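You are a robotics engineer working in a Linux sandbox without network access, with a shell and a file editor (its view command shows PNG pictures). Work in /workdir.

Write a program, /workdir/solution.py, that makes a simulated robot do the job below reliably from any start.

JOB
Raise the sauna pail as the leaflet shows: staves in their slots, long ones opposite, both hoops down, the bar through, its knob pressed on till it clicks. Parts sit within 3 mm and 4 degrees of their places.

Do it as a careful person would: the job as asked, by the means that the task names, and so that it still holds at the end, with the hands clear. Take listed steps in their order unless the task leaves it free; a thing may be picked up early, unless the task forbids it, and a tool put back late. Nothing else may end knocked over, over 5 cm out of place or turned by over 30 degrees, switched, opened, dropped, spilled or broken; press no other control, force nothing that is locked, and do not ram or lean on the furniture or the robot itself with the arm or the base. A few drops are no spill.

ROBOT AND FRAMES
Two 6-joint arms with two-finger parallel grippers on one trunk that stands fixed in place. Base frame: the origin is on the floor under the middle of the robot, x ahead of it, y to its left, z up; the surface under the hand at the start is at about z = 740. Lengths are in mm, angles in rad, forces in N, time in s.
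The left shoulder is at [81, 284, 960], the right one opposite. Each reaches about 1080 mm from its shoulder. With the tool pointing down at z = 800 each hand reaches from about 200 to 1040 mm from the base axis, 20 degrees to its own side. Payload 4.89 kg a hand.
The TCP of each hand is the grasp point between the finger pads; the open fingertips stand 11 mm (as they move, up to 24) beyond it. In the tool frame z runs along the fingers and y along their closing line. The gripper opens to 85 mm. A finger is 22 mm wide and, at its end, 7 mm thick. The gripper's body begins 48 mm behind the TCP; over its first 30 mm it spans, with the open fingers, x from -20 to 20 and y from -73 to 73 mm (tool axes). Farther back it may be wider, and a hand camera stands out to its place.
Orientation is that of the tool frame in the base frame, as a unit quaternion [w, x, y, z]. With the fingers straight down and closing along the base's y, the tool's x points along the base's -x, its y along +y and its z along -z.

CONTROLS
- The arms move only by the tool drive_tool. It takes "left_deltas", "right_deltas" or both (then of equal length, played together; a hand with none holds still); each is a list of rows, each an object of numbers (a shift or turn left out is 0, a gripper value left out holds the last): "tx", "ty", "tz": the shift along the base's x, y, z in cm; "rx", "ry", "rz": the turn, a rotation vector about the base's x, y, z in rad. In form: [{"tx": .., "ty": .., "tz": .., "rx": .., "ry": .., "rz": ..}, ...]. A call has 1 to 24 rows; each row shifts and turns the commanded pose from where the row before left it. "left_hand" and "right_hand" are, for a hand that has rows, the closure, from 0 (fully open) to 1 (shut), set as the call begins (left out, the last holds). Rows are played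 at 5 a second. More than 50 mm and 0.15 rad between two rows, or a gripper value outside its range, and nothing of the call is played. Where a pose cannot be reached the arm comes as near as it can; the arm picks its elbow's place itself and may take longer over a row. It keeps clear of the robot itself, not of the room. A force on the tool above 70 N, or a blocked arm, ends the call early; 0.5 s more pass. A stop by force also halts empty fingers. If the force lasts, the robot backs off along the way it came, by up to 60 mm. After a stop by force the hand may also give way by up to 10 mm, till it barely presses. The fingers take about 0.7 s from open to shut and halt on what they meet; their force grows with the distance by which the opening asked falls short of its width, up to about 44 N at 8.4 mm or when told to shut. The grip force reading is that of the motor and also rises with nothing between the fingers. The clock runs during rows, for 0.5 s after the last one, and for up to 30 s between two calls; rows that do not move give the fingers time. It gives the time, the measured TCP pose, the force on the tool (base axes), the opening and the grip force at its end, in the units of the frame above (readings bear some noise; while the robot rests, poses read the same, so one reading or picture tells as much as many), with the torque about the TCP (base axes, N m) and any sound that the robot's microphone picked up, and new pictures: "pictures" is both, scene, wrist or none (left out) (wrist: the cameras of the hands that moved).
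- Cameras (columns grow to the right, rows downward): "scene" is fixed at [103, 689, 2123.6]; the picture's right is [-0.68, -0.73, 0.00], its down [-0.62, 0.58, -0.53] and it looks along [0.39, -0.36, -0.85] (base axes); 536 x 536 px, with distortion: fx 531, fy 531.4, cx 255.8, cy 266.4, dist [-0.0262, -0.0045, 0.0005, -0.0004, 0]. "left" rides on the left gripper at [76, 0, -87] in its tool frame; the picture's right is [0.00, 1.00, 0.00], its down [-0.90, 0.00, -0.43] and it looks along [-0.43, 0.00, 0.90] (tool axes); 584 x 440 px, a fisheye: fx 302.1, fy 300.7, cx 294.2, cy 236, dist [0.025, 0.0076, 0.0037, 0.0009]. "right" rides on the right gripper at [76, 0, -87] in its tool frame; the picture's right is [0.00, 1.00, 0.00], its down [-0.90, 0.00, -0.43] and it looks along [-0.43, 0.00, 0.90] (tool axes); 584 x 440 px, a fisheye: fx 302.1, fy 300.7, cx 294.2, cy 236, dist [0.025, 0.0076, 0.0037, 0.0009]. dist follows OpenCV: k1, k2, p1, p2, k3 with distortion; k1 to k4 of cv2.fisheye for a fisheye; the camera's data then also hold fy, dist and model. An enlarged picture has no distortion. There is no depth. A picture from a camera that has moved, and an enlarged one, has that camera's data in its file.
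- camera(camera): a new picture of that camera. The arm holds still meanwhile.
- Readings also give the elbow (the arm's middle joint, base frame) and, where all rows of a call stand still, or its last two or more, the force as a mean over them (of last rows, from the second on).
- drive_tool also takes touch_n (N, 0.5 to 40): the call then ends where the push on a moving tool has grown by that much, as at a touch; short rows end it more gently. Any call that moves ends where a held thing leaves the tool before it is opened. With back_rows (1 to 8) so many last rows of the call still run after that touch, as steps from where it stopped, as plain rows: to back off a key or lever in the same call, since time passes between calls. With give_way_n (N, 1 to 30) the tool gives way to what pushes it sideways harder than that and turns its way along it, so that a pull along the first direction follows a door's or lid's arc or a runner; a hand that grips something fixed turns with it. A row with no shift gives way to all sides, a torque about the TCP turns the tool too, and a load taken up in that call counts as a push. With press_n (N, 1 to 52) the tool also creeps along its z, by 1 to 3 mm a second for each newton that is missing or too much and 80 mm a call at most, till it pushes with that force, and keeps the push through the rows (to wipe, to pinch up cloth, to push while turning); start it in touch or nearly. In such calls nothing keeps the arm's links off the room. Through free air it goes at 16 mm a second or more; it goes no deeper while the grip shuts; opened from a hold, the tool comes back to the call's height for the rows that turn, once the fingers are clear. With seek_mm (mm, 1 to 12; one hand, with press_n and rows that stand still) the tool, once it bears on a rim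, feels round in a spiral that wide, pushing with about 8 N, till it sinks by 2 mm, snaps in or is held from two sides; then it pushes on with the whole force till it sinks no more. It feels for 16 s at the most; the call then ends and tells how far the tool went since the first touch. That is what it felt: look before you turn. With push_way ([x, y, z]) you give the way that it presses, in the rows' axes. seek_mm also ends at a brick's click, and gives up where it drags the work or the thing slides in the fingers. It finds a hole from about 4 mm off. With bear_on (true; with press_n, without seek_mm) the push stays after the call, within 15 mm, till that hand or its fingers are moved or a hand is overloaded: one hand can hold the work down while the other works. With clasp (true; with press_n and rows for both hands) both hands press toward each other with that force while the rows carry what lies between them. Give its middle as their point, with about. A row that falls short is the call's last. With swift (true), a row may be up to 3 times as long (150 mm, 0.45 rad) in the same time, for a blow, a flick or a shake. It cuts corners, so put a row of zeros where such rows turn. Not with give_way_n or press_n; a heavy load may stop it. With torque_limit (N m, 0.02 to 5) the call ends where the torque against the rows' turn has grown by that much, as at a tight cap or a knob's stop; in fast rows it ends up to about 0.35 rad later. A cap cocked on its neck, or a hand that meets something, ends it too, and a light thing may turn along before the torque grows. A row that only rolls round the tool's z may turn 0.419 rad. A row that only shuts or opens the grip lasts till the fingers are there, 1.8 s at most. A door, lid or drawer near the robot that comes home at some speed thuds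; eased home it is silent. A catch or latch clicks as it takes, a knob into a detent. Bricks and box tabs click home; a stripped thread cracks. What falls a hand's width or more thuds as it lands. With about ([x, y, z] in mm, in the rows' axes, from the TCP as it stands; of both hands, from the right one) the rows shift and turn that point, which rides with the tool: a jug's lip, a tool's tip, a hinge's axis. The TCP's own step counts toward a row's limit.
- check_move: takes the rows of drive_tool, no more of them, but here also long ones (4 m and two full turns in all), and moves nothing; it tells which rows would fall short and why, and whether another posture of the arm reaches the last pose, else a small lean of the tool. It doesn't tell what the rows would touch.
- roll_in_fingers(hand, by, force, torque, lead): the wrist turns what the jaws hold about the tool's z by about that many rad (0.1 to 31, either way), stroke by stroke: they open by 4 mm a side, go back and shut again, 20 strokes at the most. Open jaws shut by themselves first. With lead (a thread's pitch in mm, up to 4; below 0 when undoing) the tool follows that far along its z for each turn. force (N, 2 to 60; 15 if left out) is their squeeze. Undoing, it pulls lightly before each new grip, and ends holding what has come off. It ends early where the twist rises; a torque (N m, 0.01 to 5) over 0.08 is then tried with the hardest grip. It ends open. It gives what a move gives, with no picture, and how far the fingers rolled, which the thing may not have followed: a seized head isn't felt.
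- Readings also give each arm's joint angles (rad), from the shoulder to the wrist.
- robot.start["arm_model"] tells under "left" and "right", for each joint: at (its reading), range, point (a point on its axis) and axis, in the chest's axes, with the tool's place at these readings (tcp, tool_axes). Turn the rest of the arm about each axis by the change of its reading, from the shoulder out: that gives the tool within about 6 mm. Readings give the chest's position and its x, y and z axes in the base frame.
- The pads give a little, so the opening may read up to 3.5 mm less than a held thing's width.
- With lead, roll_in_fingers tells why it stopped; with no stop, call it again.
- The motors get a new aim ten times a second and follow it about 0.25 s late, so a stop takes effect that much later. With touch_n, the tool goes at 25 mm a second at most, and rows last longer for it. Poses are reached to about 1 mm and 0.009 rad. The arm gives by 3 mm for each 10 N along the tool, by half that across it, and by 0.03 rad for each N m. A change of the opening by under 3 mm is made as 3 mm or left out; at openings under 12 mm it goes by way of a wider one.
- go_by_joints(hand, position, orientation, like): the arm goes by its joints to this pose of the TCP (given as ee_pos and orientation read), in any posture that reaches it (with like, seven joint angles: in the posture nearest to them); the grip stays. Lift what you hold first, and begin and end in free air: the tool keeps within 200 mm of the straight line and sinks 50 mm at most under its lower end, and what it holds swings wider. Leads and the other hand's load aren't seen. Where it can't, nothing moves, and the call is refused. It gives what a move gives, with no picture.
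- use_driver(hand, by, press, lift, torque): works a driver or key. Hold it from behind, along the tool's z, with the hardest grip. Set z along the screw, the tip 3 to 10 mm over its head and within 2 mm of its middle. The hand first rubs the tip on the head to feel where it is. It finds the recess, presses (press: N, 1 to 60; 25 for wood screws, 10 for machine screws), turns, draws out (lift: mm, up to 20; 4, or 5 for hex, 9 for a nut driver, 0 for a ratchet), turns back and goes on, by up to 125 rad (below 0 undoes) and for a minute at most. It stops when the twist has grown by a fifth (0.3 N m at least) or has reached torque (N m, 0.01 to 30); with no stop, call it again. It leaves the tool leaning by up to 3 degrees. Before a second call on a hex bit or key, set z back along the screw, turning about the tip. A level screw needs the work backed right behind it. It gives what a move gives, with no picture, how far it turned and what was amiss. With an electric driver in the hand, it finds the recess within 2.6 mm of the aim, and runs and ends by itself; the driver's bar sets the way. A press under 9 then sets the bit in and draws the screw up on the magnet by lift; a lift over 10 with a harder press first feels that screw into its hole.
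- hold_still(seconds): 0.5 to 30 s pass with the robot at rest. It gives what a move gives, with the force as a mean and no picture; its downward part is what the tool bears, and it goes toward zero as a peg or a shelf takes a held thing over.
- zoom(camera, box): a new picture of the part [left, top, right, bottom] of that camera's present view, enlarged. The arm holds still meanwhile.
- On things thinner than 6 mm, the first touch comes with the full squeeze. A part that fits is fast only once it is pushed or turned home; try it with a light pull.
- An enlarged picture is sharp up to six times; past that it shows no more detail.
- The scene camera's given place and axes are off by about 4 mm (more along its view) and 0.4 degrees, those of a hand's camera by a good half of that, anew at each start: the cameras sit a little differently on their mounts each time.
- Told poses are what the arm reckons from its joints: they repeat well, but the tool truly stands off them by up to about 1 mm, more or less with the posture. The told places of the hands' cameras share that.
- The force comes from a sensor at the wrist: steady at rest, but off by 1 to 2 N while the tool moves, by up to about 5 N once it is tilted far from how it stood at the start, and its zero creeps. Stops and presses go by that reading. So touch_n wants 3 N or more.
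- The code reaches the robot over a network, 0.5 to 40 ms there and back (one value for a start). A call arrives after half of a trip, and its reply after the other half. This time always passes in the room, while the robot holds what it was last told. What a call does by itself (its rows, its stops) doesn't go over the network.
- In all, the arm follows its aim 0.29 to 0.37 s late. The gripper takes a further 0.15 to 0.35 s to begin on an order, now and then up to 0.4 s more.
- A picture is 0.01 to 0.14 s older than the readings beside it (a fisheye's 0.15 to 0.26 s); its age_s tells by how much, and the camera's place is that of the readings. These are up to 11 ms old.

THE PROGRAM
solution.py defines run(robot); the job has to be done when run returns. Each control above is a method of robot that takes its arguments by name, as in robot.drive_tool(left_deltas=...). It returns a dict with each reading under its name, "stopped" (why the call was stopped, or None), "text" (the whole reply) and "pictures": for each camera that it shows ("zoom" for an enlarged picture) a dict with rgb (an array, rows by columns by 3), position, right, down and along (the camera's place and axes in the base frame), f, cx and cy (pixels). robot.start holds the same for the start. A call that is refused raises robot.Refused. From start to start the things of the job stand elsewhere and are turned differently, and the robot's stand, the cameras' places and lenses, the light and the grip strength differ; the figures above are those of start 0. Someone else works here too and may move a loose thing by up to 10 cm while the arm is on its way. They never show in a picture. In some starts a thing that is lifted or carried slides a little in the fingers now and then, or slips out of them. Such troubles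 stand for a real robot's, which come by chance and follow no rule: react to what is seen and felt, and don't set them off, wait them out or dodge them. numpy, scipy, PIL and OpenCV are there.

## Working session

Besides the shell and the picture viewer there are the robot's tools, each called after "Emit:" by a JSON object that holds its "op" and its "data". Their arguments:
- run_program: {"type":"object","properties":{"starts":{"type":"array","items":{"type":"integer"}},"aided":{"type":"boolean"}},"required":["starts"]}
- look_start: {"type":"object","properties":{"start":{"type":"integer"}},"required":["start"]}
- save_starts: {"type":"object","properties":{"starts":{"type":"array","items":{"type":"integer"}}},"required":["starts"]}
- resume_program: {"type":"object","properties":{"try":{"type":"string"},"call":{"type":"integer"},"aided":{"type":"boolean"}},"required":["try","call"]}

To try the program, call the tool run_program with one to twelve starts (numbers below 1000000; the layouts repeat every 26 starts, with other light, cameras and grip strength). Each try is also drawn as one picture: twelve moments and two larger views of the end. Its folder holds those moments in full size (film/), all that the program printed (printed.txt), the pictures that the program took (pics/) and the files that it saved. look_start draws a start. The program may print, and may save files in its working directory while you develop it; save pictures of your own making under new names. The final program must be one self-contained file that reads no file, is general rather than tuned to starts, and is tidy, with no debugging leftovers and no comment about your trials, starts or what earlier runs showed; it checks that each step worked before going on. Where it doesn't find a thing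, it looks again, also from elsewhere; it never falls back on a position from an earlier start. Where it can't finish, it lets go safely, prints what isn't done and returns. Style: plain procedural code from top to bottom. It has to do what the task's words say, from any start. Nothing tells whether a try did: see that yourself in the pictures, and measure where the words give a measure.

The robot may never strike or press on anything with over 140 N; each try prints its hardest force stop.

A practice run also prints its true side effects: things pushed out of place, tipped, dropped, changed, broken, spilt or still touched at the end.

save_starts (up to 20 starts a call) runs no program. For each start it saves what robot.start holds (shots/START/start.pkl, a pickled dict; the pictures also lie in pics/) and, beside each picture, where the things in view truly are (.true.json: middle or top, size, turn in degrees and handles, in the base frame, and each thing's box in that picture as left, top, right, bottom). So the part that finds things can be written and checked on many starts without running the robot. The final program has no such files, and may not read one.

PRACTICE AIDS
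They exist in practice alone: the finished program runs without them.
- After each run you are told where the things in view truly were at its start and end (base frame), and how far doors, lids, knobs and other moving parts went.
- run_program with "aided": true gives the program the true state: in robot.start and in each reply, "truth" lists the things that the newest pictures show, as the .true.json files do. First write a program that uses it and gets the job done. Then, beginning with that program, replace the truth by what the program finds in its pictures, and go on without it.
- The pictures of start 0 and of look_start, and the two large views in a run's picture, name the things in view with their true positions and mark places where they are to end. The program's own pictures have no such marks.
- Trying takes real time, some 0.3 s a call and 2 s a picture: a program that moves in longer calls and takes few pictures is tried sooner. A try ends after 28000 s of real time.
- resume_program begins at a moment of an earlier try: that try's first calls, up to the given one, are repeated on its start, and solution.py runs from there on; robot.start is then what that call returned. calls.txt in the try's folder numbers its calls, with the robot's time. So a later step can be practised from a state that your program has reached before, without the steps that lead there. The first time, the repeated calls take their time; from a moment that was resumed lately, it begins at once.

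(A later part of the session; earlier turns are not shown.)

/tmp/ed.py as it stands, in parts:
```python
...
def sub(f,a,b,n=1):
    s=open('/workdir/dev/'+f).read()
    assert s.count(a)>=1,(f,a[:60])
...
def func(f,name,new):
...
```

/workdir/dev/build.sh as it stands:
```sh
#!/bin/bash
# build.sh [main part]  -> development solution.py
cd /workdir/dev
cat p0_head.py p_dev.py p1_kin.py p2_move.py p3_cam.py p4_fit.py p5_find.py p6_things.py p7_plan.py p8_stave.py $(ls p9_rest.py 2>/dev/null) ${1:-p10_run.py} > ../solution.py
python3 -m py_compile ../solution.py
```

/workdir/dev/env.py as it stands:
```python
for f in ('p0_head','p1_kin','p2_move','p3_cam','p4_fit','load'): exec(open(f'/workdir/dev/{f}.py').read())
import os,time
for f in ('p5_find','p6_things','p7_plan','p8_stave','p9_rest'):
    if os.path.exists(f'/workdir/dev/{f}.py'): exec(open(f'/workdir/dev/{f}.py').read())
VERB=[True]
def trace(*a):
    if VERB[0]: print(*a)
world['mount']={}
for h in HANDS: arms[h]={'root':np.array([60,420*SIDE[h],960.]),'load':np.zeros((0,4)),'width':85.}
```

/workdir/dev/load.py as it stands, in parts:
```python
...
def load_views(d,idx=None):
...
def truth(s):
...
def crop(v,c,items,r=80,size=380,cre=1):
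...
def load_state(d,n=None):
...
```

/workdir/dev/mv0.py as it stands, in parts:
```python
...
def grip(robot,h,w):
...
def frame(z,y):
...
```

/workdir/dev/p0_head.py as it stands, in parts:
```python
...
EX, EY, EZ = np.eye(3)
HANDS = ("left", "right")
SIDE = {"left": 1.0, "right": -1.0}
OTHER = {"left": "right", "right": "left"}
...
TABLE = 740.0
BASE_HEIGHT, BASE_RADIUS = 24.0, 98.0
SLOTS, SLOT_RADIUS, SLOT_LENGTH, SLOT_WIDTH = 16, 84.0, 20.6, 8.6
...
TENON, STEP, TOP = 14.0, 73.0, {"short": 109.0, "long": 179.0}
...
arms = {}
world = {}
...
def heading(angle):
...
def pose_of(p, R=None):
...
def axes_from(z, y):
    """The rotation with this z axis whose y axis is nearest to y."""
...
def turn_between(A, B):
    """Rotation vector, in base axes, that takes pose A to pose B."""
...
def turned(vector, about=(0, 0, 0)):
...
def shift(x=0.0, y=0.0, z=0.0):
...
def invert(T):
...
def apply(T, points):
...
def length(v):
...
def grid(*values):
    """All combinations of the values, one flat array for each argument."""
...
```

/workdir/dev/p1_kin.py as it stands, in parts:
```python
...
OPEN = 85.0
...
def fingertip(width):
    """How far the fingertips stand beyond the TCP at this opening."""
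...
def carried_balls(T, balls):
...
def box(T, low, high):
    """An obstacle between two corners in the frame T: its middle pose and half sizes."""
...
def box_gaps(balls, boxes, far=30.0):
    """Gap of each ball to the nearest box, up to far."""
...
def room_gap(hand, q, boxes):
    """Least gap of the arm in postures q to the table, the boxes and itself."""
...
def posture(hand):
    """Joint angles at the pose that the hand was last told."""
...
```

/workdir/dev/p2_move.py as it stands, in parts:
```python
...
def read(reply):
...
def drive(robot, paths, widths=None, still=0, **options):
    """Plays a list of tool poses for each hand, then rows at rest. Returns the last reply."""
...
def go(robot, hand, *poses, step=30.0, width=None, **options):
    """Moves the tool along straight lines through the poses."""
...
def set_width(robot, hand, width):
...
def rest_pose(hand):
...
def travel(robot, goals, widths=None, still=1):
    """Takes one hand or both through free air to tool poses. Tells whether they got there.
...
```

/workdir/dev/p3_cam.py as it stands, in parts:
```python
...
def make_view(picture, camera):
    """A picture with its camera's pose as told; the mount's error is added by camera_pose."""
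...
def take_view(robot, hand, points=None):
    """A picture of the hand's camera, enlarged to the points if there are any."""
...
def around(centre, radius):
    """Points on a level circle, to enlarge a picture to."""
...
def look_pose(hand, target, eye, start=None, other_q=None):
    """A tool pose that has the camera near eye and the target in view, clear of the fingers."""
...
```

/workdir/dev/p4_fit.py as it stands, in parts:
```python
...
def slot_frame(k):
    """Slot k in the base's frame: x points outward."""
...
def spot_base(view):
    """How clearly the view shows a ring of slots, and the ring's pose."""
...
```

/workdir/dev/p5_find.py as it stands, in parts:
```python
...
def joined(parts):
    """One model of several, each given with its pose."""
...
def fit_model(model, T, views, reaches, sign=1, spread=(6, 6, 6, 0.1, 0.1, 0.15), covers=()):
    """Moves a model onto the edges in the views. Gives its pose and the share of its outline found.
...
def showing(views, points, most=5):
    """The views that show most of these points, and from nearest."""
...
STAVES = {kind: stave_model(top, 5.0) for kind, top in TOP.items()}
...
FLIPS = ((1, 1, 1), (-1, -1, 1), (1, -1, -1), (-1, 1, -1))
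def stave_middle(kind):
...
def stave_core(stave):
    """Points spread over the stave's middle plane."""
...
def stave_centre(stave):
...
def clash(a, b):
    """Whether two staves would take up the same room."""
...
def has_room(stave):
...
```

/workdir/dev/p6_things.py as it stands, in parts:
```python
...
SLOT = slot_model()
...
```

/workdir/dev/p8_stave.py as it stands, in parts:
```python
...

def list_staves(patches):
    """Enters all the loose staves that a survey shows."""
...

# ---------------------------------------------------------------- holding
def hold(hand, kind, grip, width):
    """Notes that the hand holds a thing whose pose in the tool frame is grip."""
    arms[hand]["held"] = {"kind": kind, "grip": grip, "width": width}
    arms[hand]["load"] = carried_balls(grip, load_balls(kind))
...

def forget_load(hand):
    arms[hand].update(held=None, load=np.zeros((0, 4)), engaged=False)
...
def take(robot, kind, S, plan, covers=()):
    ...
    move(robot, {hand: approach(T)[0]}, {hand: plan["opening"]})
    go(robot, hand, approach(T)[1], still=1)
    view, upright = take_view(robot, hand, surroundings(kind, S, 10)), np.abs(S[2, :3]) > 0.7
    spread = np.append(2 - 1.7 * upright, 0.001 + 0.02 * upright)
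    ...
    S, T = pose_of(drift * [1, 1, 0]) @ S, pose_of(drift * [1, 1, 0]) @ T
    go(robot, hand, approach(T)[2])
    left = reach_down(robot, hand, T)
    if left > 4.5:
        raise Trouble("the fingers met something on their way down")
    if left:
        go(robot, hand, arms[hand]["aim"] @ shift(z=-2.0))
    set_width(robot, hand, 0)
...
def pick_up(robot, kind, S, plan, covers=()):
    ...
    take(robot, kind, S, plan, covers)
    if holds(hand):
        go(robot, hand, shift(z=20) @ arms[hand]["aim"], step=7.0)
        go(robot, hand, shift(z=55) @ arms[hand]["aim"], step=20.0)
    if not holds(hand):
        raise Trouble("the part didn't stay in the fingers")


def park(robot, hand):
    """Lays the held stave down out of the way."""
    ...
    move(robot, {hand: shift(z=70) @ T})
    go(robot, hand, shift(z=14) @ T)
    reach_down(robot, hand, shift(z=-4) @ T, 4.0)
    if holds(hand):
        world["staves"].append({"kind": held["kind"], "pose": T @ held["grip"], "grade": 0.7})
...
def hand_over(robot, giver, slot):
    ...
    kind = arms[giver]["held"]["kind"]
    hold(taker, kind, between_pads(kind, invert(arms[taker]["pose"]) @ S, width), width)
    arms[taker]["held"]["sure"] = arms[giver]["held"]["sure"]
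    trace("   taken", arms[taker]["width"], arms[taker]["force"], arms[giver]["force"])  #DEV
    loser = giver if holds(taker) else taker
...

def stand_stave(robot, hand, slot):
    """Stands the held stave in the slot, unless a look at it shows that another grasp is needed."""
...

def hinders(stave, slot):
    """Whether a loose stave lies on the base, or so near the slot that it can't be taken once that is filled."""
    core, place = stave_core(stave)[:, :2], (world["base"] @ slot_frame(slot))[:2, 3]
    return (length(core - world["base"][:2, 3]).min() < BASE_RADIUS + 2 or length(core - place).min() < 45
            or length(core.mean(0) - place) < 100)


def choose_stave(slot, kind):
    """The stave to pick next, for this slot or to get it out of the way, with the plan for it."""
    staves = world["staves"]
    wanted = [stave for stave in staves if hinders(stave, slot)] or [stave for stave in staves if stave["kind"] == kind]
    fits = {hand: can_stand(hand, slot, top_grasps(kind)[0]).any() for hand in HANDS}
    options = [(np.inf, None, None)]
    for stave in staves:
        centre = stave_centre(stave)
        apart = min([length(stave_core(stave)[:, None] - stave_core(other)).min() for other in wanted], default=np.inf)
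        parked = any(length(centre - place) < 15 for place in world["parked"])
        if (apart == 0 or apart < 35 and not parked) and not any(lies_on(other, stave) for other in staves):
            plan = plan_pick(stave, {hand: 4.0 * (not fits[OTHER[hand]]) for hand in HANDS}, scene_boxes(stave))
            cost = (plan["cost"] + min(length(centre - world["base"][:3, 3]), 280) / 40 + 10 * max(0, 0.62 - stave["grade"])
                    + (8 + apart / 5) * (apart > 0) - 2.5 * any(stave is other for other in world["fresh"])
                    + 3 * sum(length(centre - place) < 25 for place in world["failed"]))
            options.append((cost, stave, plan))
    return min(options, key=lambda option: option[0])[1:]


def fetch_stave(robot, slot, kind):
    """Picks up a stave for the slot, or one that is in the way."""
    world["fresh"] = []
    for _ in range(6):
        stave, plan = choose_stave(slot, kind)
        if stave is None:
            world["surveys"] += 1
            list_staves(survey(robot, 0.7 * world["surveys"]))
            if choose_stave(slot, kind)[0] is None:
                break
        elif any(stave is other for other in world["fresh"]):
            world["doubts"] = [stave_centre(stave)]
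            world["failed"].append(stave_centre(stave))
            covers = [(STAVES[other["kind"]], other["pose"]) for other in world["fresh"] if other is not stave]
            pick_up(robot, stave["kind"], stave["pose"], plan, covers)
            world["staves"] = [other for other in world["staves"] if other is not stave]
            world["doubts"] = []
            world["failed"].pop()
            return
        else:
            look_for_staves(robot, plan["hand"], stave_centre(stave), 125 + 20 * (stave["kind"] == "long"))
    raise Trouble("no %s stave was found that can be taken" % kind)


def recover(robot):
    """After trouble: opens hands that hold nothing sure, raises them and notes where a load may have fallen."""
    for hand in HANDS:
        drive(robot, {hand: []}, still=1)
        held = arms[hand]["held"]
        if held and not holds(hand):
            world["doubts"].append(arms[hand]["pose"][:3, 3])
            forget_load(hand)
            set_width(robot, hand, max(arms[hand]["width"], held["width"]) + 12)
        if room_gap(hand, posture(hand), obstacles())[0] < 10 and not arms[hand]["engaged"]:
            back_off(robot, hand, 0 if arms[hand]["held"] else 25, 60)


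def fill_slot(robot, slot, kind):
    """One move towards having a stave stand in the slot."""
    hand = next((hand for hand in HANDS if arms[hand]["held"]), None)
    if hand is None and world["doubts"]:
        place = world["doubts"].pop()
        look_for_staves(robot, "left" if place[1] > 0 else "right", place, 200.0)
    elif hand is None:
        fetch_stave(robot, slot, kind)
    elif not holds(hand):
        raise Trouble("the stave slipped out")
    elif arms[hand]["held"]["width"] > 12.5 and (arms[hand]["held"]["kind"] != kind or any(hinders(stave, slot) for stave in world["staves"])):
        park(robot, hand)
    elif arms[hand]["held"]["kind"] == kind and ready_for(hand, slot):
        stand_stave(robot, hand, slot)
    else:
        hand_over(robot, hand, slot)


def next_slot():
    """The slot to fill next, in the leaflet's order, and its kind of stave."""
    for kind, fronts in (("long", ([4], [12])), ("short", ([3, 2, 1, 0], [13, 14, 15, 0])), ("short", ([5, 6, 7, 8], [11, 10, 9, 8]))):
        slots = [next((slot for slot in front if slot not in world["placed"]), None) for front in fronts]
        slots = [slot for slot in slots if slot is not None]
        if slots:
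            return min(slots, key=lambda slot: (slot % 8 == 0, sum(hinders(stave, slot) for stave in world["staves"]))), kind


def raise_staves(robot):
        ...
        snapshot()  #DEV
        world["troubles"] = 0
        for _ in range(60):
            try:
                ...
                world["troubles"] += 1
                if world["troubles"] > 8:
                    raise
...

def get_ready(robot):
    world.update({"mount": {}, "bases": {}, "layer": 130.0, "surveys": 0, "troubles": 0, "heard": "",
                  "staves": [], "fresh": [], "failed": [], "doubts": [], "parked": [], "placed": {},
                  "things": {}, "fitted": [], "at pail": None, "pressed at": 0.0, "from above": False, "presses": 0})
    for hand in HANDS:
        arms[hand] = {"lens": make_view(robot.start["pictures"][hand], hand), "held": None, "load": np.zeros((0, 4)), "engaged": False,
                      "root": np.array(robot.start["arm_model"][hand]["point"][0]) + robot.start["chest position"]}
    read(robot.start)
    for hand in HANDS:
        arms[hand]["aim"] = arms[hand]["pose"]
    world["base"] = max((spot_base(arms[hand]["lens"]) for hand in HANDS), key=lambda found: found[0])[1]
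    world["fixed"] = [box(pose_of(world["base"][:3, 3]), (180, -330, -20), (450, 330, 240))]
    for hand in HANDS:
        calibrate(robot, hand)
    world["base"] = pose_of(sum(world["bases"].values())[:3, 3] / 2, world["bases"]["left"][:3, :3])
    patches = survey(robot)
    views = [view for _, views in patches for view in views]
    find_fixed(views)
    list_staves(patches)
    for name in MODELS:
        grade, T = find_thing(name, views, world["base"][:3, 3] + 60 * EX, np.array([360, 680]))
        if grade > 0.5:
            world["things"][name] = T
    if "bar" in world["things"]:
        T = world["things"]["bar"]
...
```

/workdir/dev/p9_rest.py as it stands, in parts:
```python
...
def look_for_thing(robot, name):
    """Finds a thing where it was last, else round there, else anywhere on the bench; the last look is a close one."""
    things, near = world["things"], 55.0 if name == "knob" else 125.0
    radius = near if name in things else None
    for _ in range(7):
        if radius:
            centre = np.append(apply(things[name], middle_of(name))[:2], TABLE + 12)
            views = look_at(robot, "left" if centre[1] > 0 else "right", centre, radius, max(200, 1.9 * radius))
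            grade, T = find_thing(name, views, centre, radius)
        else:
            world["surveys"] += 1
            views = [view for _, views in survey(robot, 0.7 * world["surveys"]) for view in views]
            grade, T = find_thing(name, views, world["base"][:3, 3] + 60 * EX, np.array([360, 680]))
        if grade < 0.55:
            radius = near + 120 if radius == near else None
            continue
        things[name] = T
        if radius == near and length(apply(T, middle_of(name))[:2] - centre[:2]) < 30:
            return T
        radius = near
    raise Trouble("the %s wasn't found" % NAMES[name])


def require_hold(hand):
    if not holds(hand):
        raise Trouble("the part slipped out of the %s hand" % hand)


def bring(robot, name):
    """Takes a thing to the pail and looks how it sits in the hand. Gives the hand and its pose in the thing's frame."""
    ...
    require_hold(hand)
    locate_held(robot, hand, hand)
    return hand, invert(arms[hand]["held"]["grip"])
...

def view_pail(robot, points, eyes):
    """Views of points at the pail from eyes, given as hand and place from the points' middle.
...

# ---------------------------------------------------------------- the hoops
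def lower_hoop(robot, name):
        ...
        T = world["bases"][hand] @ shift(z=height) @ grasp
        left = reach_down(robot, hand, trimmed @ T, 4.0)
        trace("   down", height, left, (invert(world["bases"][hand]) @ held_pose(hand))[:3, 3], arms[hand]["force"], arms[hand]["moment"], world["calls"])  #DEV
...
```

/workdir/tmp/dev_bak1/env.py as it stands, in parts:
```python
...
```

```bash
cd /workdir; cat > tmp/edit2.py <<'E'
import sys; sys.path.insert(0,'/workdir/dev')
from ed import sub, func
F='p8_stave.py'
func(F,'survey','''
def survey(robot, rows=2):
    """Views of the whole bench, which is split into patches: a list of their centres, radii and views."""
    patches, steps = [], np.arange(rows) - (rows - 1) / 2
    ways, radius = heading(0.7 * world["surveys"] + np.pi * np.array([1, 1 / 3, -1 / 3])), 430 / rows
    world["surveys"] += 1
    for k, y in enumerate(640 / rows * steps):
        for x in 50 + 560 / rows * steps[::(-1) ** k]:
            centres = {hand: world["base"][:3, 3] + [x, 320 * SIDE[hand] + y, -10] for hand in HANDS}
            views = {hand: [] for hand in HANDS}
            for eye in (280 * ways + 800 * EZ) / rows:
                goals = {hand: look_pose(hand, centre, centre + eye) for hand, centre in centres.items()}
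                goals = {hand: T for hand, T in goals.items() if T is not None}
                if travel(robot, goals, {hand: OPEN for hand in HANDS}, still=2):
                    for hand in goals:
                        views[hand].append(take_view(robot, hand, around(centres[hand], radius)))
            patches += [(centres[hand], radius, views[hand]) for hand in HANDS if len(views[hand]) > 1]
    if not patches:
        raise Trouble("no place to look at the bench from")
    return patches
''')
func(F,'list_staves','''
def take_stock(robot, rows=2):
    """Surveys the bench and enters all that stands or lies on it."""
    patches = survey(robot, rows)
    views = [view for _, _, some in patches for view in some]
    if not world["fixed"]:
        find_fixed(views)
    find_easel(views)
    found = [stave for centre, radius, some in patches for stave in find_staves(
        some, centre, radius, [view for other, _, more in patches if other is not centre for view in more])
        ] if len(world["placed"]) < SLOTS else []
    world["staves"], world["fresh"] = [], []
    for stave in sorted(found, key=lambda stave: -stave["grade"]):
        if not any(clash(other, stave) for other in world["staves"]):
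            world["staves"].append(stave)
    trace("survey", len(world["staves"]), "views", views[0]["n"], [(s["kind"][0], *stave_centre(s).round().tolist(), round(float(s["grade"]), 2)) for s in world["staves"]])  #DEV
    for name in MODELS:
        if name not in world["fitted"]:
            grade, T = find_thing(name, views, world["base"][:3, 3] + 60 * EX, np.array([360, 680]))
            if grade > 0.5:
                world["things"][name] = T
''')
sub(F,'''

# ---------------------------------------------------------------- holding
''','''

def pail_view(robot, hand, points):
    """A view of points at the pail; they and the view's camera are in the pail's frame."""
    view = take_view(robot, hand, apply(world["bases"][hand], points))
    view["told"] = invert(world["bases"][hand]) @ view["told"]
    return view


def view_pail(robot, points, eyes):
    """Views of points at the pail from eyes, given as hand and place from the points' middle."""
    target, views = (points.min(0) + points.max(0)) / 2, []
    for hand, eye in eyes:
        base, other = world["bases"][hand], OTHER[hand]
        other_q = posture(other)[None] if arms[other]["engaged"] else None
        T = look_pose(hand, apply(base, target), apply(base, target + eye), other_q=other_q)
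        if T is not None and travel(robot, {hand: T}, {hand: OPEN}, still=2):
            views.append(pail_view(robot, hand, points))
    if len(views) < 2:
        raise Trouble("no place to look at the pail from")
    return views


def spot_turn(views):
    """Grade and pose, in the pail's frame as it was, of the base with the staves that stand in it."""
    model = joined([(STANDING[world["placed"][slot]] if slot in world["placed"] else SLOT, slot_frame(slot))
                    for slot in range(SLOTS)])
    model["pivot"], spread = np.zeros(3), (0.2, 0.2, 0.2, 0.001, 0.001, 0.03)
    fits = [fit_model(model, turned(angle * EZ), views, (2.5, 1.5, 1.0), 0, spread) for angle in 0.04 * np.arange(-5, 6)]
    T, grade = max(fits, key=lambda fit: fit[1])
    trace("base views", views[0]["n"], round(grade, 2), T[:3, 3], "deg", round(np.degrees(T[1, 0]), 2), np.array([g for _, g in fits]))  #DEV
    return grade, T


def look_at_base(robot):
    """Brings the base's pose up to date, for it can turn between its cleats. Gives the views."""
    free = [hand for hand in HANDS if not arms[hand]["held"]]
    move(robot, {hand: rest_pose(hand) for hand in HANDS})
    eyes = [(hand, (x, y * SIDE[hand], 270)) for (x, y), hand in zip(((-150, 60), (30, 150), (0, -20), (-150, -110)), 4 * free)]
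    views = view_pail(robot, np.vstack([around(z * EZ, 104) for z in (0, TOP["short"])]), eyes)
    grade, T = spot_turn(views)
    world["base in doubt"] = False
    if grade > 0.35 and abs(T[1, 0]) > 0.008:
        turn = turned(np.arctan2(T[1, 0], T[0, 0]) * EZ)
        world["base"], world["bases"] = world["base"] @ turn, {hand: base @ turn for hand, base in world["bases"].items()}
        for view in views:
            view["told"] = invert(turn) @ view["told"]
    return views


# ---------------------------------------------------------------- holding
''')
s=open('/workdir/dev/p9_rest.py').read()
a=s.index('def view_pail'); b=s.index('# ---------------------------------------------------------------- the hoops')
open('/workdir/dev/p9_rest.py','w').write(s[:a]+s[b:])

func(F,'hold','''
def hold(hand, kind, grip, width, lead=0.03):
    """Notes that the hand holds a thing whose pose in the tool frame is grip.

    By lead the pictures so far favour this way round of the thing over the others.
    """
    arms[hand]["held"] = {"kind": kind, "grip": grip, "width": width, "lead": lead}
    arms[hand]["load"] = carried_balls(grip, load_balls(kind))
''')
func(F,'locate_held','''
def fit_held(held, tool, T, views, slipped=False):
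    """Pose and grade of a held part as the views show it near T, or else where it may have slipped to from there."""
    kind, by_faces = held["kind"], held["kind"] in STAVES and held["width"] < 12.5
    sign, spread = (0.5, (6, 6, 6, 0.1, 0.1, 0.001 if by_faces else 0.15)) if kind in STAVES else (0, (6, 6, 6, 0.03, 0.03, 0.001))
    starts = [tool @ between_pads(kind, invert(tool) @ T, held["width"]) if by_faces else T]
    if slipped:
        slips = [turned(angle * tool[:3, 1], tool[:3, 3]) @ starts[0] @ shift(z=way)
                 for angle, way in zip(*grid([0, -0.12, 0.12, -0.26, 0.26, -0.42, 0.42], [0, -9, 9, -20, 20]))]
        rough = [fit_model(PARTS[kind], slip, views, (7, 4, 2.5), sign, spread) for slip in slips]
        starts = [start for start, _ in sorted(rough, key=lambda fit: -fit[1])[:2]]
    found, grade = max((fit_model(PARTS[kind], start, views, (5 - slipped, 3, 1.8, 1.0), sign, spread) for start in starts),
                       key=lambda fit: fit[1])
    return found, grade - 0.06 * slipped


def locate_held(robot, holder, judge):
    """Looks with both cameras how a part sits in the hand. Gives its pose as the judge's arm reckons."""
    held = arms[holder]["held"]
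    kind, T, tool = held["kind"], held_pose(holder), arms[holder]["pose"]
    views = [take_view(robot, hand, surroundings(kind, T, 18)) for hand in (judge, OTHER[judge])]
    views[1]["told"] = pose_of((world["bases"][judge] - world["bases"][OTHER[judge]])[:3, 3]) @ views[1]["told"]
    middle = pose_of(middle_of(kind))
    flips = FLIPS if kind in STAVES else FLIPS[::2] if kind == "knob" else FLIPS[:1]
    starts = [T @ middle @ np.diag(signs + (1,)) @ invert(middle) for signs in flips]
    fits = [fit_held(held, tool, start, views) for start in starts]
    if max(grade for _, grade in fits) < 0.6:
        fits = [max(fit, fit_held(held, tool, start, views, True), key=lambda fit: fit[1]) for fit, start in zip(fits, starts)]
    scores = np.array([grade + held["lead"] * (k == 0) for k, (_, grade) in enumerate(fits)])
    found, grade = fits[scores.argmax()]
    d = invert(T) @ found; trace("held", holder, judge, "views", views[0]["n"], kind, round(grade, 2), d[:3, 3], np.degrees(turn_between(np.eye(4), d)), "w", arms[holder]["width"], scores)  #DEV
    if grade < 0.36:
        raise Trouble("the part in the hand wasn't seen clearly")
    hold(holder, kind, invert(tool) @ found, held["width"], scores.max() - np.sort(np.append(scores, 0))[-2])
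    return found
''')
sub(F,'''    go(robot, hand, approach(T)[1], still=1)
    view, upright''','''    feel_down(robot, hand, approach(T)[1], 1.0, still=1)
    view, upright''')
sub(F,'''    go(robot, hand, approach(T)[2])
    left = reach_down(robot, hand, T)
    if left > 4.5:
        raise Trouble("the fingers met something on their way down")
    if left:
        go(robot''','''    feel_down(robot, hand, approach(T)[2], 1.0)
    if feel_down(robot, hand, T, 4.5):
        go(robot''')
func(F,'reach_down','''
def reach_down(robot, hand, T, force=5.0, still=0):
    """Moves gently to T and stops at a touch. Gives the way that was left."""
    reply = go(robot, hand, T, step=5.0, touch_n=force, still=still)
    left = length((T - arms[hand]["pose"])[:3, 3]) if reply["stopped"] else 0.0
    if reply["stopped"]: trace("   touched", hand, "left", round(left, 1), arms[hand]["force"])  #DEV
    return left


def feel_down(robot, hand, T, most, still=0):
    """Takes the empty fingers to T. Where they stop more than most short of it, the place is noted as taken."""
    left = reach_down(robot, hand, T, still=still)
    if left > most:
        half, tip = arms[hand]["width"] / 2, fingertip(arms[hand]["width"])
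        world["bumps"] += [box(arms[hand]["pose"], (-10, y - 3, tip), (10, y + 3, tip + left)) for y in (-half - 4, half + 4)]
        raise Trouble("the fingers met something on their way down")
    return left
''')
sub(F,'''def park(robot, hand):''','''def drag(robot, plan):
    """Presses on a stave with the shut fingertips and draws it along."""
    hand, T = plan["hand"], plan["tool"]
    trace("drag", hand, T[:3, 3], T[:3, 2], plan["way"], round(plan["cost"], 1))  #DEV
    move(robot, {hand: approach(T)[0]}, {hand: 0})
    feel_down(robot, hand, approach(T)[2], 1.0)
    if not 0 < reach_down(robot, hand, T @ shift(z=7), 4.0) < 18:
        raise Trouble("the stave wasn't felt where it was seen")
    go(robot, hand, pose_of(plan["way"]) @ arms[hand]["aim"], step=5.0, press_n=8.0, push_way=[0, 0, -1])
    trace("   dragged", arms[hand]["pose"][:3, 3], arms[hand]["force"])  #DEV
    back_off(robot, hand)


def park(robot, hand):''')
sub(F,'''    go(robot, hand, shift(z=14) @ T)
    reach_down(robot, hand, shift(z=-4) @ T, 4.0)
''','''    reach_down(robot, hand, shift(z=-4) @ T, 4.0)
''')
sub(F,'''    hold(taker, kind, between_pads(kind, invert(arms[taker]["pose"]) @ S, width), width)
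    arms[taker]["held"]["sure"] = arms[giver]["held"]["sure"]
''','''    hold(taker, kind, between_pads(kind, invert(arms[taker]["pose"]) @ S, width), width, arms[giver]["held"]["lead"])
''')
func(F,'stand_stave','''
def push_home(robot, hand, home):
    """Presses the held stave on where it has jammed in the slot, twisting it a little. Gives how high it still is."""
    for twist, force in ((0, 12.0), (0.02, 12.0), (-0.04, 12.0), (0.02, 18.0), (None, None)):
        height = (invert(home) @ held_pose(hand))[2, 3]
        if twist is None or not 1.5 < height < TENON - 1.2 or not holds(hand):
            return height
        trace("      push", twist, force, round(height, 1), arms[hand]["force"] @ home[:3, :3])  #DEV
        go(robot, hand, turned(twist * EZ, home[:3, 3]) @ arms[hand]["aim"])
        reach_down(robot, hand, shift(z=-height - 1.5 - 0.2 * force) @ arms[hand]["aim"], force)


def find_slot(robot, hand, slot):
    """Lowers the held stave at a few places round the slot's middle till it is home. Tells whether it is."""
    _, _, over, home = way_in(hand, slot)
    grasp, ring = invert(arms[hand]["held"]["grip"]), heading(np.pi / 2 * np.array([1, 3, 2, 0]) + np.pi / 4 * world["troubles"])
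    for aside in shift(*np.vstack([np.zeros(3), 2 * ring]).T):
        reach_down(robot, hand, over @ aside @ grasp, 6.0)
        trimmed = trim(robot, hand, over @ aside @ grasp, apply(invert(grasp), -TENON * EZ))
        reach_down(robot, hand, trimmed @ home @ aside @ shift(z=-4) @ grasp, 7.0)
        height = push_home(robot, hand, home)
        trace("   seat", slot, tuple(aside[:2, 3].round(1).tolist()), "lag", trimmed[:3, 3], "at", (invert(home) @ held_pose(hand))[:3, 3], "force", arms[hand]["force"] @ home[:3, :3], arms[hand]["width"])  #DEV
        require_hold(hand)
        if height < 2.5:
            return True
        if height < TENON - 1.2:
            start = arms[hand]["aim"]
            wriggle = [turned(0.025 * (-1) ** k * EZ, home[:3, 3]) @ shift(z=2.0 * k) @ start for k in range(1, 7)]
            go(robot, hand, *wriggle, over @ grasp, step=5.0)
            break
        go(robot, hand, trimmed @ over @ aside @ grasp, step=5.0)
    return False


def stand_stave(robot, hand, slot):
    """Stands the held stave in the slot, unless a look at it shows that another grasp or way is needed."""
    kind, other, planned = arms[hand]["held"]["kind"], OTHER[hand], invert(arms[hand]["held"]["grip"])
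    high, low, _, home = way_in(hand, slot)
    poses = [S @ planned for S in (high, low, home)]
    watching = watching_pose(other, apply(high, stave_middle(kind) - 10 * EZ), high[:3, 0], poses)
    move(robot, {hand: poses[0], other: watching}, {other: OPEN}, still=2)
    require_hold(hand)
    locate_held(robot, hand, hand)
    grasp = invert(arms[hand]["held"]["grip"])
    if not ready_for(hand, slot) or length(turn_between(grasp, planned)) > 0.2:
        trace("   not ready after look")  #DEV
        return
    go(robot, hand, high @ grasp)
    if reach_down(robot, hand, low @ grasp, 6.0) or not find_slot(robot, hand, slot):
        go(robot, hand, shift(z=min(90.0, (high @ grasp - arms[hand]["aim"])[2, 3] - 30).clip(0)) @ arms[hand]["aim"], high @ grasp, step=12.0)
        world["base in doubt"] = True
        world["doubts"].append(home[:3, 3])
        raise Trouble("a stave didn't go into its slot")
    go(robot, hand, shift(z=1.0) @ arms[hand]["aim"])
    forget_load(hand)
    set_width(robot, hand, 22)
    world["placed"][slot] = kind
    go(robot, hand, shift(z=35) @ arms[hand]["aim"], step=12.0)
    go(robot, hand, shift(z=60) @ arms[hand]["aim"], still=1)
    check_stave(robot, slot)
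''')
sub(F,'''        go(robot, hand, shift(z=min(90.0, (high @ grasp - arms[hand]["aim"])[2, 3] - 30).clip(0)) @ arms[hand]["aim"], high @ grasp, step=12.0)
''','''        out = shift(z=(arms[hand]["aim"] - low @ grasp)[2, 3].clip(0)) @ low @ grasp
        go(robot, hand, out, high @ grasp, step=12.0)
''')
func(F,'stands','''
def spot_stave(slot, views):
    """How clearly views in the pail's frame show the slot's stave, and how far its top is from its place."""
    kind, home = world["placed"][slot], slot_frame(slot)
    covers = [(STAVES[other], slot_frame(k)) for k, other in world["placed"].items() if k != slot]
    T, grade = max((fit_model(STANDING[kind], home @ shift(z=z), views, (3, 1.8, 1.0), 0.5, (1, 1, 2, 0.02, 0.02, 0.02), covers)
                    for z in (0, 6, 12)), key=lambda fit: fit[1] - 0.005 * fit[0][2, 3])
    off = apply(invert(home) @ T, TOP[kind] * EZ) - TOP[kind] * EZ
    trace("   stands", slot, "views", views[0]["n"], round(float(grade), 2), off)  #DEV
    return grade, off


def check_stave(robot, slot):
    """Looks whether the stave stands in its slot, and takes it out again where it stands badly."""
    kind = world["placed"][slot]
    grade, off = spot_stave(slot, [pail_view(robot, hand, surroundings(kind, slot_frame(slot), 12)) for hand in HANDS])
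    if grade < 0.5 or length(off) > 2.8 or abs(off[1]) > 1.8:
        grade, off = spot_stave(slot, look_at_base(robot))
        if grade < 0.3 or length(off) > 4.5:
            del world["placed"][slot]
            if grade < 0.3:
                world["doubts"].append((world["base"] @ slot_frame(slot))[:3, 3])
            else:
                S = world["base"] @ slot_frame(slot) @ shift(*off)
                stave = {"kind": kind, "pose": S}
                plan = plan_pick(stave, {hand: 0 for hand in HANDS}, scene_boxes())
                if np.isfinite(plan["cost"]):
                    pick_up(robot, kind, S, plan)
            raise Trouble("a stave doesn't stand well in its slot")
''')
func(F,'hinders','''
def hinders(stave, slot):
    """Whether a loose stave lies on the base, or so near the slot that it can't be taken once that is filled."""
    core, place = stave_core(stave)[:, :2], (world["base"] @ slot_frame(slot))[:2, 3]
    if world["troubles"] > 5:
        return length(core - place).min() < 25
    return (length(core - world["base"][:2, 3]).min() < BASE_RADIUS + 2 or length(core - place).min() < 45
            or length(core.mean(0) - place) < 100)


def stave_gap(stave, others):
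    """Least distance between the core of a stave and those of the others."""
    return min([length(stave_core(stave)[:, None] - stave_core(other)).min() for other in others], default=np.inf)


def count_near(stave, places):
    return sum(length(stave_centre(stave) - place) < 22 for place in places)


def wanted_staves(slot, kind):
    """Those in the slot's way, else those of its kind, else those that may hide one or be mistaken."""
    staves = world["staves"]
    suspects = [stave for stave in staves if world["searches"] and not count_near(stave, world["parked"])
                and (stave["grade"] < 0.72 or stave_gap(stave, [other for other in staves if other is not stave]) < 20)]
    return [stave for stave in staves if hinders(stave, slot)] or [stave for stave in staves if stave["kind"] == kind] or suspects
''')
func(F,'choose_stave','''
def choose_stave(slot, kind):
    """The stave to pick or drag next, for this slot or to get it out of the way, with the plan for it."""
    staves, wanted = world["staves"], wanted_staves(slot, kind)
    hands = {hand: 4.0 * (not can_stand(OTHER[hand], slot, top_grasps(kind)[0]).any()) for hand in HANDS}

    def own_cost(stave):
        return (min(length(stave_centre(stave) - world["base"][:3, 3]), 280) / 40 + 10 * max(0, 0.62 - stave["grade"])
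                - 2.5 * any(stave is other for other in world["fresh"]) + 5 * count_near(stave, world["failed"]))

    options = [(np.inf, None, None)]
    for stave in staves:
        apart = stave_gap(stave, wanted)
        if (apart == 0 or apart < 35 and not count_near(stave, world["parked"])) and not any(lies_on(other, stave) for other in staves):
            plan = plan_pick(stave, hands, scene_boxes(stave))
            options.append((plan["cost"] + own_cost(stave) + (8 + apart / 5) * (apart > 0) + 3 * count_near(stave, world["failed"]), stave, plan))
    for stave in wanted:
        if min(option[0] for option in options) > own_cost(stave) + 14:
            plan = plan_drag(stave, scene_boxes(stave))
            options.append((max(0, plan["cost"]) + own_cost(stave) + 14 + 6 * count_near(stave, world["dragged"]), stave, plan))
    return min(options, key=lambda option: option[0])[1:]
''')
func(F,'fetch_stave','''
def fetch_stave(robot, slot, kind):
    """Picks up a stave for the slot, or one that is in the way. One that can't be taken is drawn into more room."""
    for _ in range(8):
        stave, plan = choose_stave(slot, kind)
        if stave is None:
            world["searches"] += 1
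            take_stock(robot, 2 if world["searches"] % 2 else 3)
            if choose_stave(slot, kind)[0] is None:
                break
        elif not any(stave is other for other in world["fresh"]):
            look_for_staves(robot, plan["hand"], stave_centre(stave), 125 + 20 * (stave["kind"] == "long"))
        else:
            covers = [(STAVES[other["kind"]], other["pose"]) for other in world["fresh"] if other is not stave]
            world["fresh"], world["doubts"] = [], [stave_centre(stave)]
            world["dragged" if "way" in plan else "failed"].append(stave_centre(stave))
            if "way" in plan:
                drag(robot, plan)
            else:
                pick_up(robot, stave["kind"], stave["pose"], plan, covers)
                world["staves"], world["doubts"] = [other for other in world["staves"] if other is not stave], []
                world["failed"].pop()
            return
    raise Trouble("no %s stave was found that can be taken" % kind)
''')
func(F,'recover','''
def recover(robot):
    """After trouble: opens hands that hold nothing sure, raises them and notes where a load may have fallen."""
    for hand in HANDS:
        drive(robot, {hand: []}, still=1)
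        held = arms[hand]["held"]
        if held and not holds(hand):
            world["doubts"].append(arms[hand]["pose"][:3, 3])
            forget_load(hand)
            set_width(robot, hand, max(arms[hand]["width"], held["width"]) + 12)
        if room_gap(hand, posture(hand), obstacles())[0] < 10 and not arms[hand]["engaged"]:
            back_off(robot, hand, 0 if arms[hand]["held"] else 25, 60)
    if world["troubles"] > 1:
        travel(robot, {hand: rest_pose(hand) for hand in HANDS if not arms[hand]["engaged"]})
''')
func(F,'fill_slot','''
def fill_slot(robot, slot, kind):
    """One move towards having a stave stand in the slot."""
    hand = next((hand for hand in HANDS if arms[hand]["held"]), None)
    if hand:
        require_hold(hand)
    if world["base in doubt"]:
        look_at_base(robot)
    elif hand is None and world["troubles"] >= 3 * world["stocks"] + 3:
        world["stocks"] += 1
        take_stock(robot)
    elif world["doubts"]:
        place = world["doubts"].pop()
        look_for_staves(robot, OTHER[hand] if hand else "left" if place[1] > 0 else "right", place, 200.0)
    elif hand is None:
        fetch_stave(robot, slot, kind)
    elif arms[hand]["held"]["kind"] != kind or any(hinders(stave, slot) for stave in world["staves"]):
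        if abs(arms[hand]["held"]["grip"][2, 2]) < 0.8:
            park(robot, hand)
        else:
            hand_over(robot, hand, None)
    elif ready_for(hand, slot):
        stand_stave(robot, hand, slot)
    else:
        hand_over(robot, hand, slot)
''')
sub(F,'''        world["troubles"] = 0
        for _ in range(60):''','''        world.update(troubles=0, searches=0, stocks=0, bumps=[], fresh=[])
        for _ in range(80):''')
sub(F,'if world["troubles"] > 8:','if world["troubles"] > 11:')
func(F,'get_ready','''
def get_ready(robot):
    world.update({"mount": {}, "bases": {}, "layer": 130.0, "surveys": 0, "troubles": 0, "heard": "", "base in doubt": False,
                  "fixed": [], "bumps": [], "staves": [], "failed": [], "dragged": [], "doubts": [], "parked": [], "placed": {},
                  "things": {}, "fitted": [], "at pail": None, "pressed at": 0.0, "from above": False, "presses": 0})
    for hand in HANDS:
        arms[hand] = {"lens": make_view(robot.start["pictures"][hand], hand), "held": None, "load": np.zeros((0, 4)), "engaged": False,
                      "root": np.array(robot.start["arm_model"][hand]["point"][0]) + robot.start["chest position"]}
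    read(robot.start)
    for hand in HANDS:
        arms[hand]["aim"] = arms[hand]["pose"]
    world["base"] = max((spot_base(arms[hand]["lens"]) for hand in HANDS), key=lambda found: found[0])[1]
    world["easel"] = [box(pose_of(world["base"][:3, 3]), (180, -330, -20), (450, 330, 240))]
    for hand in HANDS:
        calibrate(robot, hand)
    world["base"] = pose_of(sum(world["bases"].values())[:3, 3] / 2, world["bases"]["left"][:3, :3])
    take_stock(robot)
    if "bar" in world["things"]:
        T = world["things"]["bar"]
        rest = pose_of(apply(T, 91 * EZ) * [1, 1, 0] + TABLE * EZ, axes_from(EZ, T[:3, 2]))
        world["fixed"] += [box(rest, (-17, -68, 0), (17, 68, 9))] + [box(rest, (-17, y - 9, 0), (17, y + 9, 24)) for y in (-58, 58)]
        world["staves"] = [stave for stave in world["staves"] if has_room(stave)]
    world["layer"] = 45.0
''')
sub(F,'''def forget_load(''','''def require_hold(hand):
    if not holds(hand):
        raise Trouble("the part slipped out of the %s hand" % hand)


def forget_load(''')
sub(F,'''    if holds(hand):
        world["staves"].append({"kind": held["kind"], "pose": T @ held["grip"], "grade": 0.7})
        world["parked"].append(stave_centre(world["staves"][-1]))
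    else:
        raise Trouble("the stave slipped out")
''','''    require_hold(hand)
    world["staves"].append({"kind": held["kind"], "pose": T @ held["grip"], "grade": 0.7})
    world["parked"].append(stave_centre(world["staves"][-1]))
''')
sub('p9_rest.py','''def require_hold(hand):
    if not holds(hand):
        raise Trouble("the part slipped out of the %s hand" % hand)


''','')
sub('p9_rest.py','''    things, near = world["things"], 55.0 if name == "knob" else 125.0
    radius = near if name in things else None
    for _ in range(7):
        if radius:
            centre = np.append(apply(things[name], middle_of(name))[:2], TABLE + 12)
            views = look_at(robot, "left" if centre[1] > 0 else "right", centre, radius, max(200, 1.9 * radius))
            grade, T = find_thing(name, views, centre, radius)
        else:
            world["surveys"] += 1
            views = [view for _, views in survey(robot, 0.7 * world["surveys"]) for view in views]
            grade, T = find_thing(name, views, world["base"][:3, 3] + 60 * EX, np.array([360, 680]))
        if grade < 0.55:
            radius = near + 120 if radius == near else None
            continue
        things[name] = T
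        if radius == near and length(apply(T, middle_of(name))[:2] - centre[:2]) < 30:
            return T
        radius = near
''','''    things, radius = world["things"], 55.0 if name == "knob" else 125.0
    for _ in range(3):
        if name not in things:
            take_stock(robot, 2 + world["troubles"] % 2)
        for more in (0, 120) if name in things else ():
            centre = np.append(apply(things[name], middle_of(name))[:2], TABLE + 12)
            views = look_at(robot, "left" if centre[1] > 0 else "right", centre, radius + more, max(200, 1.9 * (radius + more)))
            grade, T = find_thing(name, views, centre, radius + more)
            if grade > 0.52:
                things[name] = T
                if not more and length(apply(T, middle_of(name))[:2] - centre[:2]) < 30:
                    return T
                break
        else:
            things.pop(name, None)
''')
E
python3 tmp/edit2.py; dev/build.sh; cat > tmp/t.py <<'E'
exec(open('/workdir/dev/env.py').read())
d='/workdir/runs/018_start32'
load_state(d,120); world['easel']=[]; world['bumps']=[]
for s in world['staves']: print(s['kind'],stave_centre(s),round(s['grade'],2),end=' | ')
print()
print([(t['centre'],t['size']) for t in truth(32) if max(t['size'])>150])
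E
python3 tmp/t.py
```

```text
short [ 749.59 -372.06  775.45] 0.56 | short [ 925.69 -386.02  767.13] 0.51 | short [839.36 -38.26 749.64] 0.75 | short [573.39 280.57 747.56] 0.75 | short [695.3  268.24 748.47] 0.74 | short [670.87  13.98 749.53] 0.73 | short [ 953.16 -501.66  747.5 ] 0.72 | short [ 710.39 -659.55  747.38] 0.71 | short [ 552.92 -589.79  745.88] 0.69 | short [879.12 198.09 748.9 ] 0.69 | short [867.47  81.42 759.24] 0.69 | short [929.02 189.25 751.11] 0.66 | short [ 585.04 -219.24  748.56] 0.66 | 
[([847.0, -272.0, 761.0], [14.0, 35.0, 193.0]), ([916.0, 158.0, 747.0], [14.0, 35.0, 193.0])]
```

```bash
cd /workdir; cat > tmp/t.py <<'E'
exec(open('/workdir/dev/env.py').read())
import pickle
for s,idx in ((32,None),(30,None),(33,None),(37,None)):
    d=f'/workdir/runs/018_start{s}'
    f=sorted(glob.glob(d+'/state_*.pkl'))[0]; load_state(d,int(f[-8:-4])); world['easel']=[]; world['bumps']=[]
    tr=truth(s); miss=[t for t in tr if not any(length(stave_centre(x)-t['centre'])<15 for x in world['staves'])]
    extra=[x for x in world['staves'] if not any(length(stave_centre(x)-t['centre'])<15 for t in tr)]
    print(s,len(tr),[(t['centre'],t['size'][2]) for t in miss],[(x['kind'],stave_centre(x),round(x['grade'],2)) for x in extra])
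    V=load_views(d,range(13,37)); ims=[]
    c=np.array(miss[0]['centre'])
    for v in showing(V,c[None]+np.array([[60,60,0],[-60,-60,0]]),2):
        ims.append(crop(v,c,[(STAVES[x['kind']],x['pose'],(255,255,0)) for x in world['staves']],r=125,size=330,cre=0))
    cv2.imwrite(f'tmp/e{s}.png',np.vstack(ims))
cv2.imwrite('tmp/a.png',np.hstack([cv2.imread(f'tmp/e{s}.png') for s in (32,30,33,37)]))
E
python3 tmp/t.py
```

```text
32 16 [([916.0, 158.0, 747.0], 193.0), ([846.0, -266.0, 747.0], 123.0)] [('short', array([929.02, 189.25, 751.11]), np.float64(0.66))]
30 16 [([776.0, -85.0, 747.0], 123.0)] []
33 16 [([879.0, -64.0, 747.0], 123.0)] []
37 16 [([892.0, 89.0, 747.0], 123.0)] []
```

View /workdir/tmp/a.png

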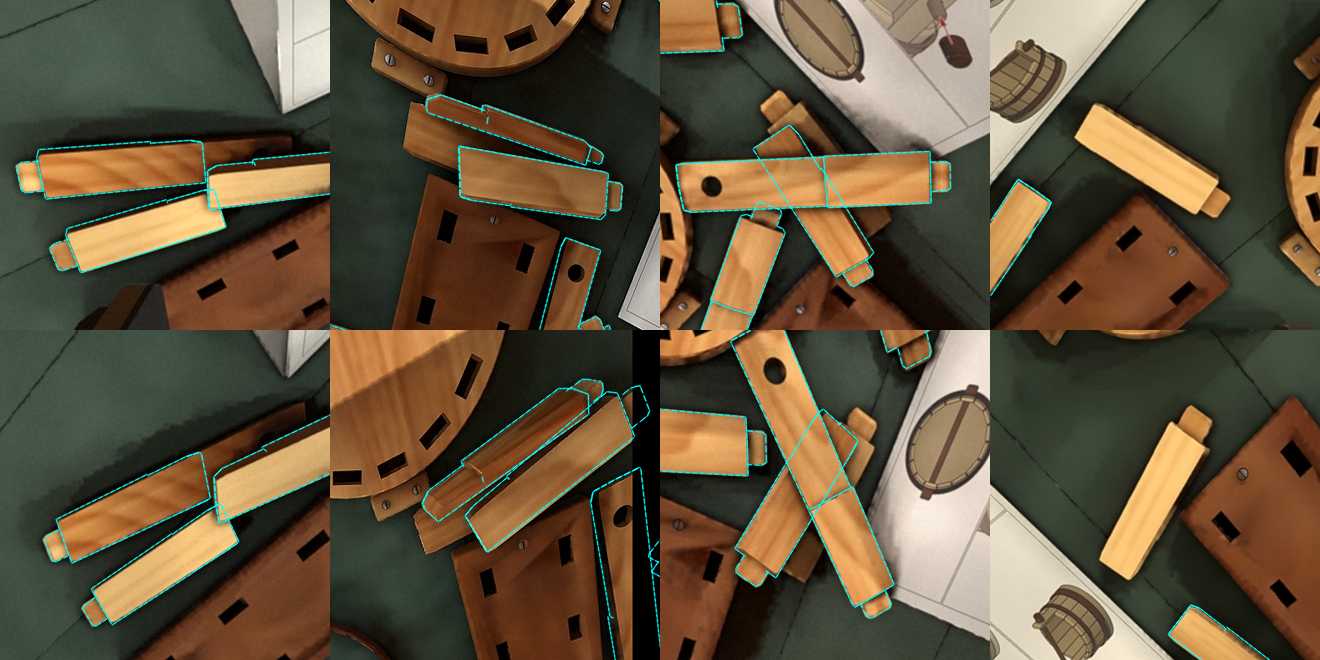

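```bash
cd /workdir; cat > tmp/t.py <<'E'
exec(open('/workdir/dev/env.py').read())
d='/workdir/runs/018_start37'
f=sorted(glob.glob(d+'/state_*.pkl'))[0]; load_state(d,int(f[-8:-4])); world['easel']=[]; world['bumps']=[]
V=load_views(d,range(13,37)); b=world['base'][:3,3]; print(b)
c=np.array([892,89,747.])
of=fitted_stave
def fitted_stave(kind,T,views,known):
    s=of(kind,T,views,known)
    if length(stave_centre(s)-c)<50: print('  fit',kind,stave_centre(s),s['pose'][:3,2],round(s['grade'],2),has_room(s),len(known))
    return s
ol=lying_guesses
def lying_guesses(m,a,p):
    g=ol(m,a,p)
    if length(m-c)<60: print(' guess',m,[(round(x[0],2),x[1],apply(x[2],stave_middle(x[1])).round()) for x in g])
    return g
for k,(x,y) in enumerate(((-90, -160), (190, -160), (190, 160), (-90, 160))):
    for j,h in enumerate(HANDS):
        centre=b+[x,320*SIDE[h]+y,-10]
        if np.abs(centre-c)[:2].max()<260:
            vs=V[6*k+j:6*k+6:2]; print(centre); r=find_staves(vs,centre,215,[v for v in V if not any(v is w for w in vs)]); print([stave_centre(s).round() for s in r])
E
python3 tmp/t.py; grep -m1 "survey" runs/018_start37/log.txt | cut -c1-700
```

```text
[760.97 -50.04 764.28]
[670.97 109.96 754.28]
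 guess [887.66  87.42 753.  ] [(np.float64(0.83), 'short', array([892.,  88., 753.])), (np.float64(0.64), 'long', array([926.,  98., 753.]))]
 guess [863.92  83.88 762.  ] [(np.float64(0.49), 'short', array([901.,  84., 786.])), (np.float64(0.42), 'long', array([927.,  84., 804.]))]
 guess [866.58  82.21 753.  ] [(np.float64(0.5), 'short', array([890.,  80., 750.])), (np.float64(0.45), 'long', array([924.,  77., 745.]))]
 guess [866.    83.82 762.  ] [(np.float64(0.49), 'short', array([884.,  98., 778.])), (np.float64(0.4), 'long', array([907., 115., 797.]))]
 guess [901.15  99.88 792.  ] [(np.float64(0.45), 'short', array([881.,  99., 792.])), (np.float64(0.41), 'long', array([915., 101., 792.]))]
 guess [895.    92.45 756.  ] [(np.float64(0.5), 'short', array([895.,  92., 756.])), (np.float64(0.36), 'long', array([935., 113., 747.]))]
 guess [884.03  86.73 759.  ] [(np.float64(0.43), 'short', array([897.,  97., 766.])), (np.float64(0.32), 'long', array([926., 120., 782.]))]
[array([839., 333., 769.])]
[950.97 109.96 754.28]
 guess [905.77  92.41 750.  ] [(np.float64(0.99), 'short', array([894.,  89., 750.])), (np.float64(0.69), 'long', array([929.,  99., 750.]))]
 guess [864.66  85.17 759.  ] [(np.float64(0.48), 'short', array([861.,  85., 758.])), (np.float64(0.36), 'long', array([894.,  85., 767.]))]
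 guess [867.91  82.33 750.  ] [(np.float64(0.37), 'short', array([894.,  79., 748.])), (np.float64(0.35), 'long', array([791.,  92., 755.]))]
 guess [921.06  96.8  759.  ] [(np.float64(0.47), 'short', array([902.,  98., 766.])), (np.float64(0.37), 'long', array([867., 101., 779.]))]
 guess [910.78  96.81 753.  ] [(np.float64(0.41), 'short', array([895.,  98., 750.])), (np.float64(0.34), 'long', array([924.,  96., 756.]))]
 guess [871.87  84.54 762.  ] [(np.float64(0.56), 'short', array([885.,  93., 770.])), (np.float64(0.4), 'long', array([914., 111., 788.]))]
 guess [883.4   85.65 762.  ] [(np.float64(0.53), 'short', array([901.,  97., 773.])), (np.float64(0.4), 'long', array([921., 109., 786.]))]
 guess [899.85  92.89 747.  ] [(np.float64(0.37), 'short', array([922., 110., 747.])), (np.float64(0.26), 'long', array([897.,  90., 747.]))]
 guess [912.9   94.13 750.  ] [(np.float64(0.33), 'short', array([897.,  82., 750.])), (np.float64(0.3), 'long', array([870.,  61., 750.]))]
 guess [878.23  87.56 747.  ] [(np.float64(0.35), 'short', array([899., 103., 747.])), (np.float64(0.3), 'long', array([927., 125., 747.]))]
[array([839., 333., 769.]), array([933., 232., 748.])]
[  72.2| 296|  49] survey 15 [('s', 708.0, 484.0, 748.0, 0.84), ('s', 892.0, -517.0, 747.0, 0.79), ('s', 971.0, 392.0, 747.0, 0.79), ('s', 644.0, 381.0, 747.0, 0.78), ('s', 839.0, -192.0, 748.0, 0.76), ('s', 937.0, -221.0, 748.0, 0.76), ('l', 1020.0, -498.0, 748.0, 0.76), ('s', 933.0, 232.0, 747.0, 0.75), ('s', 1039.0, -270.0, 747.0, 0.75), ('l', 839.0, 333.0, 769.0, 0.74), ('s', 604.0, -515.0, 746.0, 0.72), ('s', 1003.0, -286.0, 748.0, 0.71), ('s', 680.0, -502.0, 746.0, 0.7), ('s', 687.0, -288.0, 756.0, 0.69), ('s', 758.0, 397.0, 749.0, 0.6)]
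```

```bash
cd /workdir; grep -h "fixed" runs/018_start*/log.txt | sed -E 's/.*fixed//; s/array//g; s/  +/ /g' | cut -c1-120; cat > tmp/t.py <<'E'
exec(open('/workdir/dev/env.py').read())
d='/workdir/runs/018_start37'
f=sorted(glob.glob(d+'/state_*.pkl'))[0]; load_state(d,int(f[-8:-4])); world['easel']=[]; world['bumps']=[]
S=pose_of([893,89,750],axes_from([0.96,0.28,0],[0,1,0]))@shift(z=-47.5); core=stave_core({'kind':'short','pose':S})
for b in world['fixed']:
    g=box_gaps(np.hstack([core,0*core[:,:1]]),[b],5.)
    if g.min()<1: print(b[0][:3,3],b[1],(g<-1).mean())
print(cv2.pointPolygonTest(world['bench'],(893.,89.),True))
E
python3 tmp/t.py
```

```text
 [(0.95, ([ 74. , 290. , -2.05])), (0.92, ([ 74. , -290. , -2.05]))] easel 0.74 [216. -60. -24.05] 0.052335956242943835
 [(0.94, ([ 74. , 292. , -1.81])), (0.78, ([ 74. , -290. , -1.81]))] easel 0.78 [236. -12. -23.81] -0.10452846326765347
 [(0.96, ([ 74. , -290. , -1.93])), (0.94, ([ 74. , 290. , -1.93]))] easel 0.73 [208. -52. -23.93] -0.01745240643728351
 [(0.92, ([ 74. , -290. , -2.3])), (0.59, ([ 74. , 290. , -2.3]))] easel 0.73 [204. -2. -24.3] 0.0
 [(0.83, ([ 74. , -290. , -2.03])), (0.61, ([ 74. , 290. , -2.03]))] easel 0.77 [232. -14. -24.03] -0.13917310096006544
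 [(0.96, ([ 76. , 290. , -2.32])), (0.93, ([ 74. , -290. , -2.32]))] easel 0.73 [202. -2. -24.32] 0.0
 [(0.96, ([ 74. , -290. , -2.16])), (0.7, ([ 74. , 290. , -2.16]))] easel 0.64 [208. 64. -24.16] 0.0
 [(0.96, ([ 74. , -290. , -1.91])), (0.75, ([ 76. , 292. , -1.91]))] easel 0.79 [204. -2. -23.91] 0.0
 [(0.92, ([ 74. , -290. , -2.01])), (0.91, ([ 76. , 290. , -2.01]))] easel 0.79 [232. 34. -24.01] 0.0
 [(0.97, ([ 74. , -290. , -2.28])), (0.7, ([ 76. , 224. , -2.28]))] easel 0.77 [220. 64. -24.28] 0.03489949670250097
[836.97 173.96 742.  ] [ 51. 131.  20.] 0.37777777777777777
337.9730224609375
```

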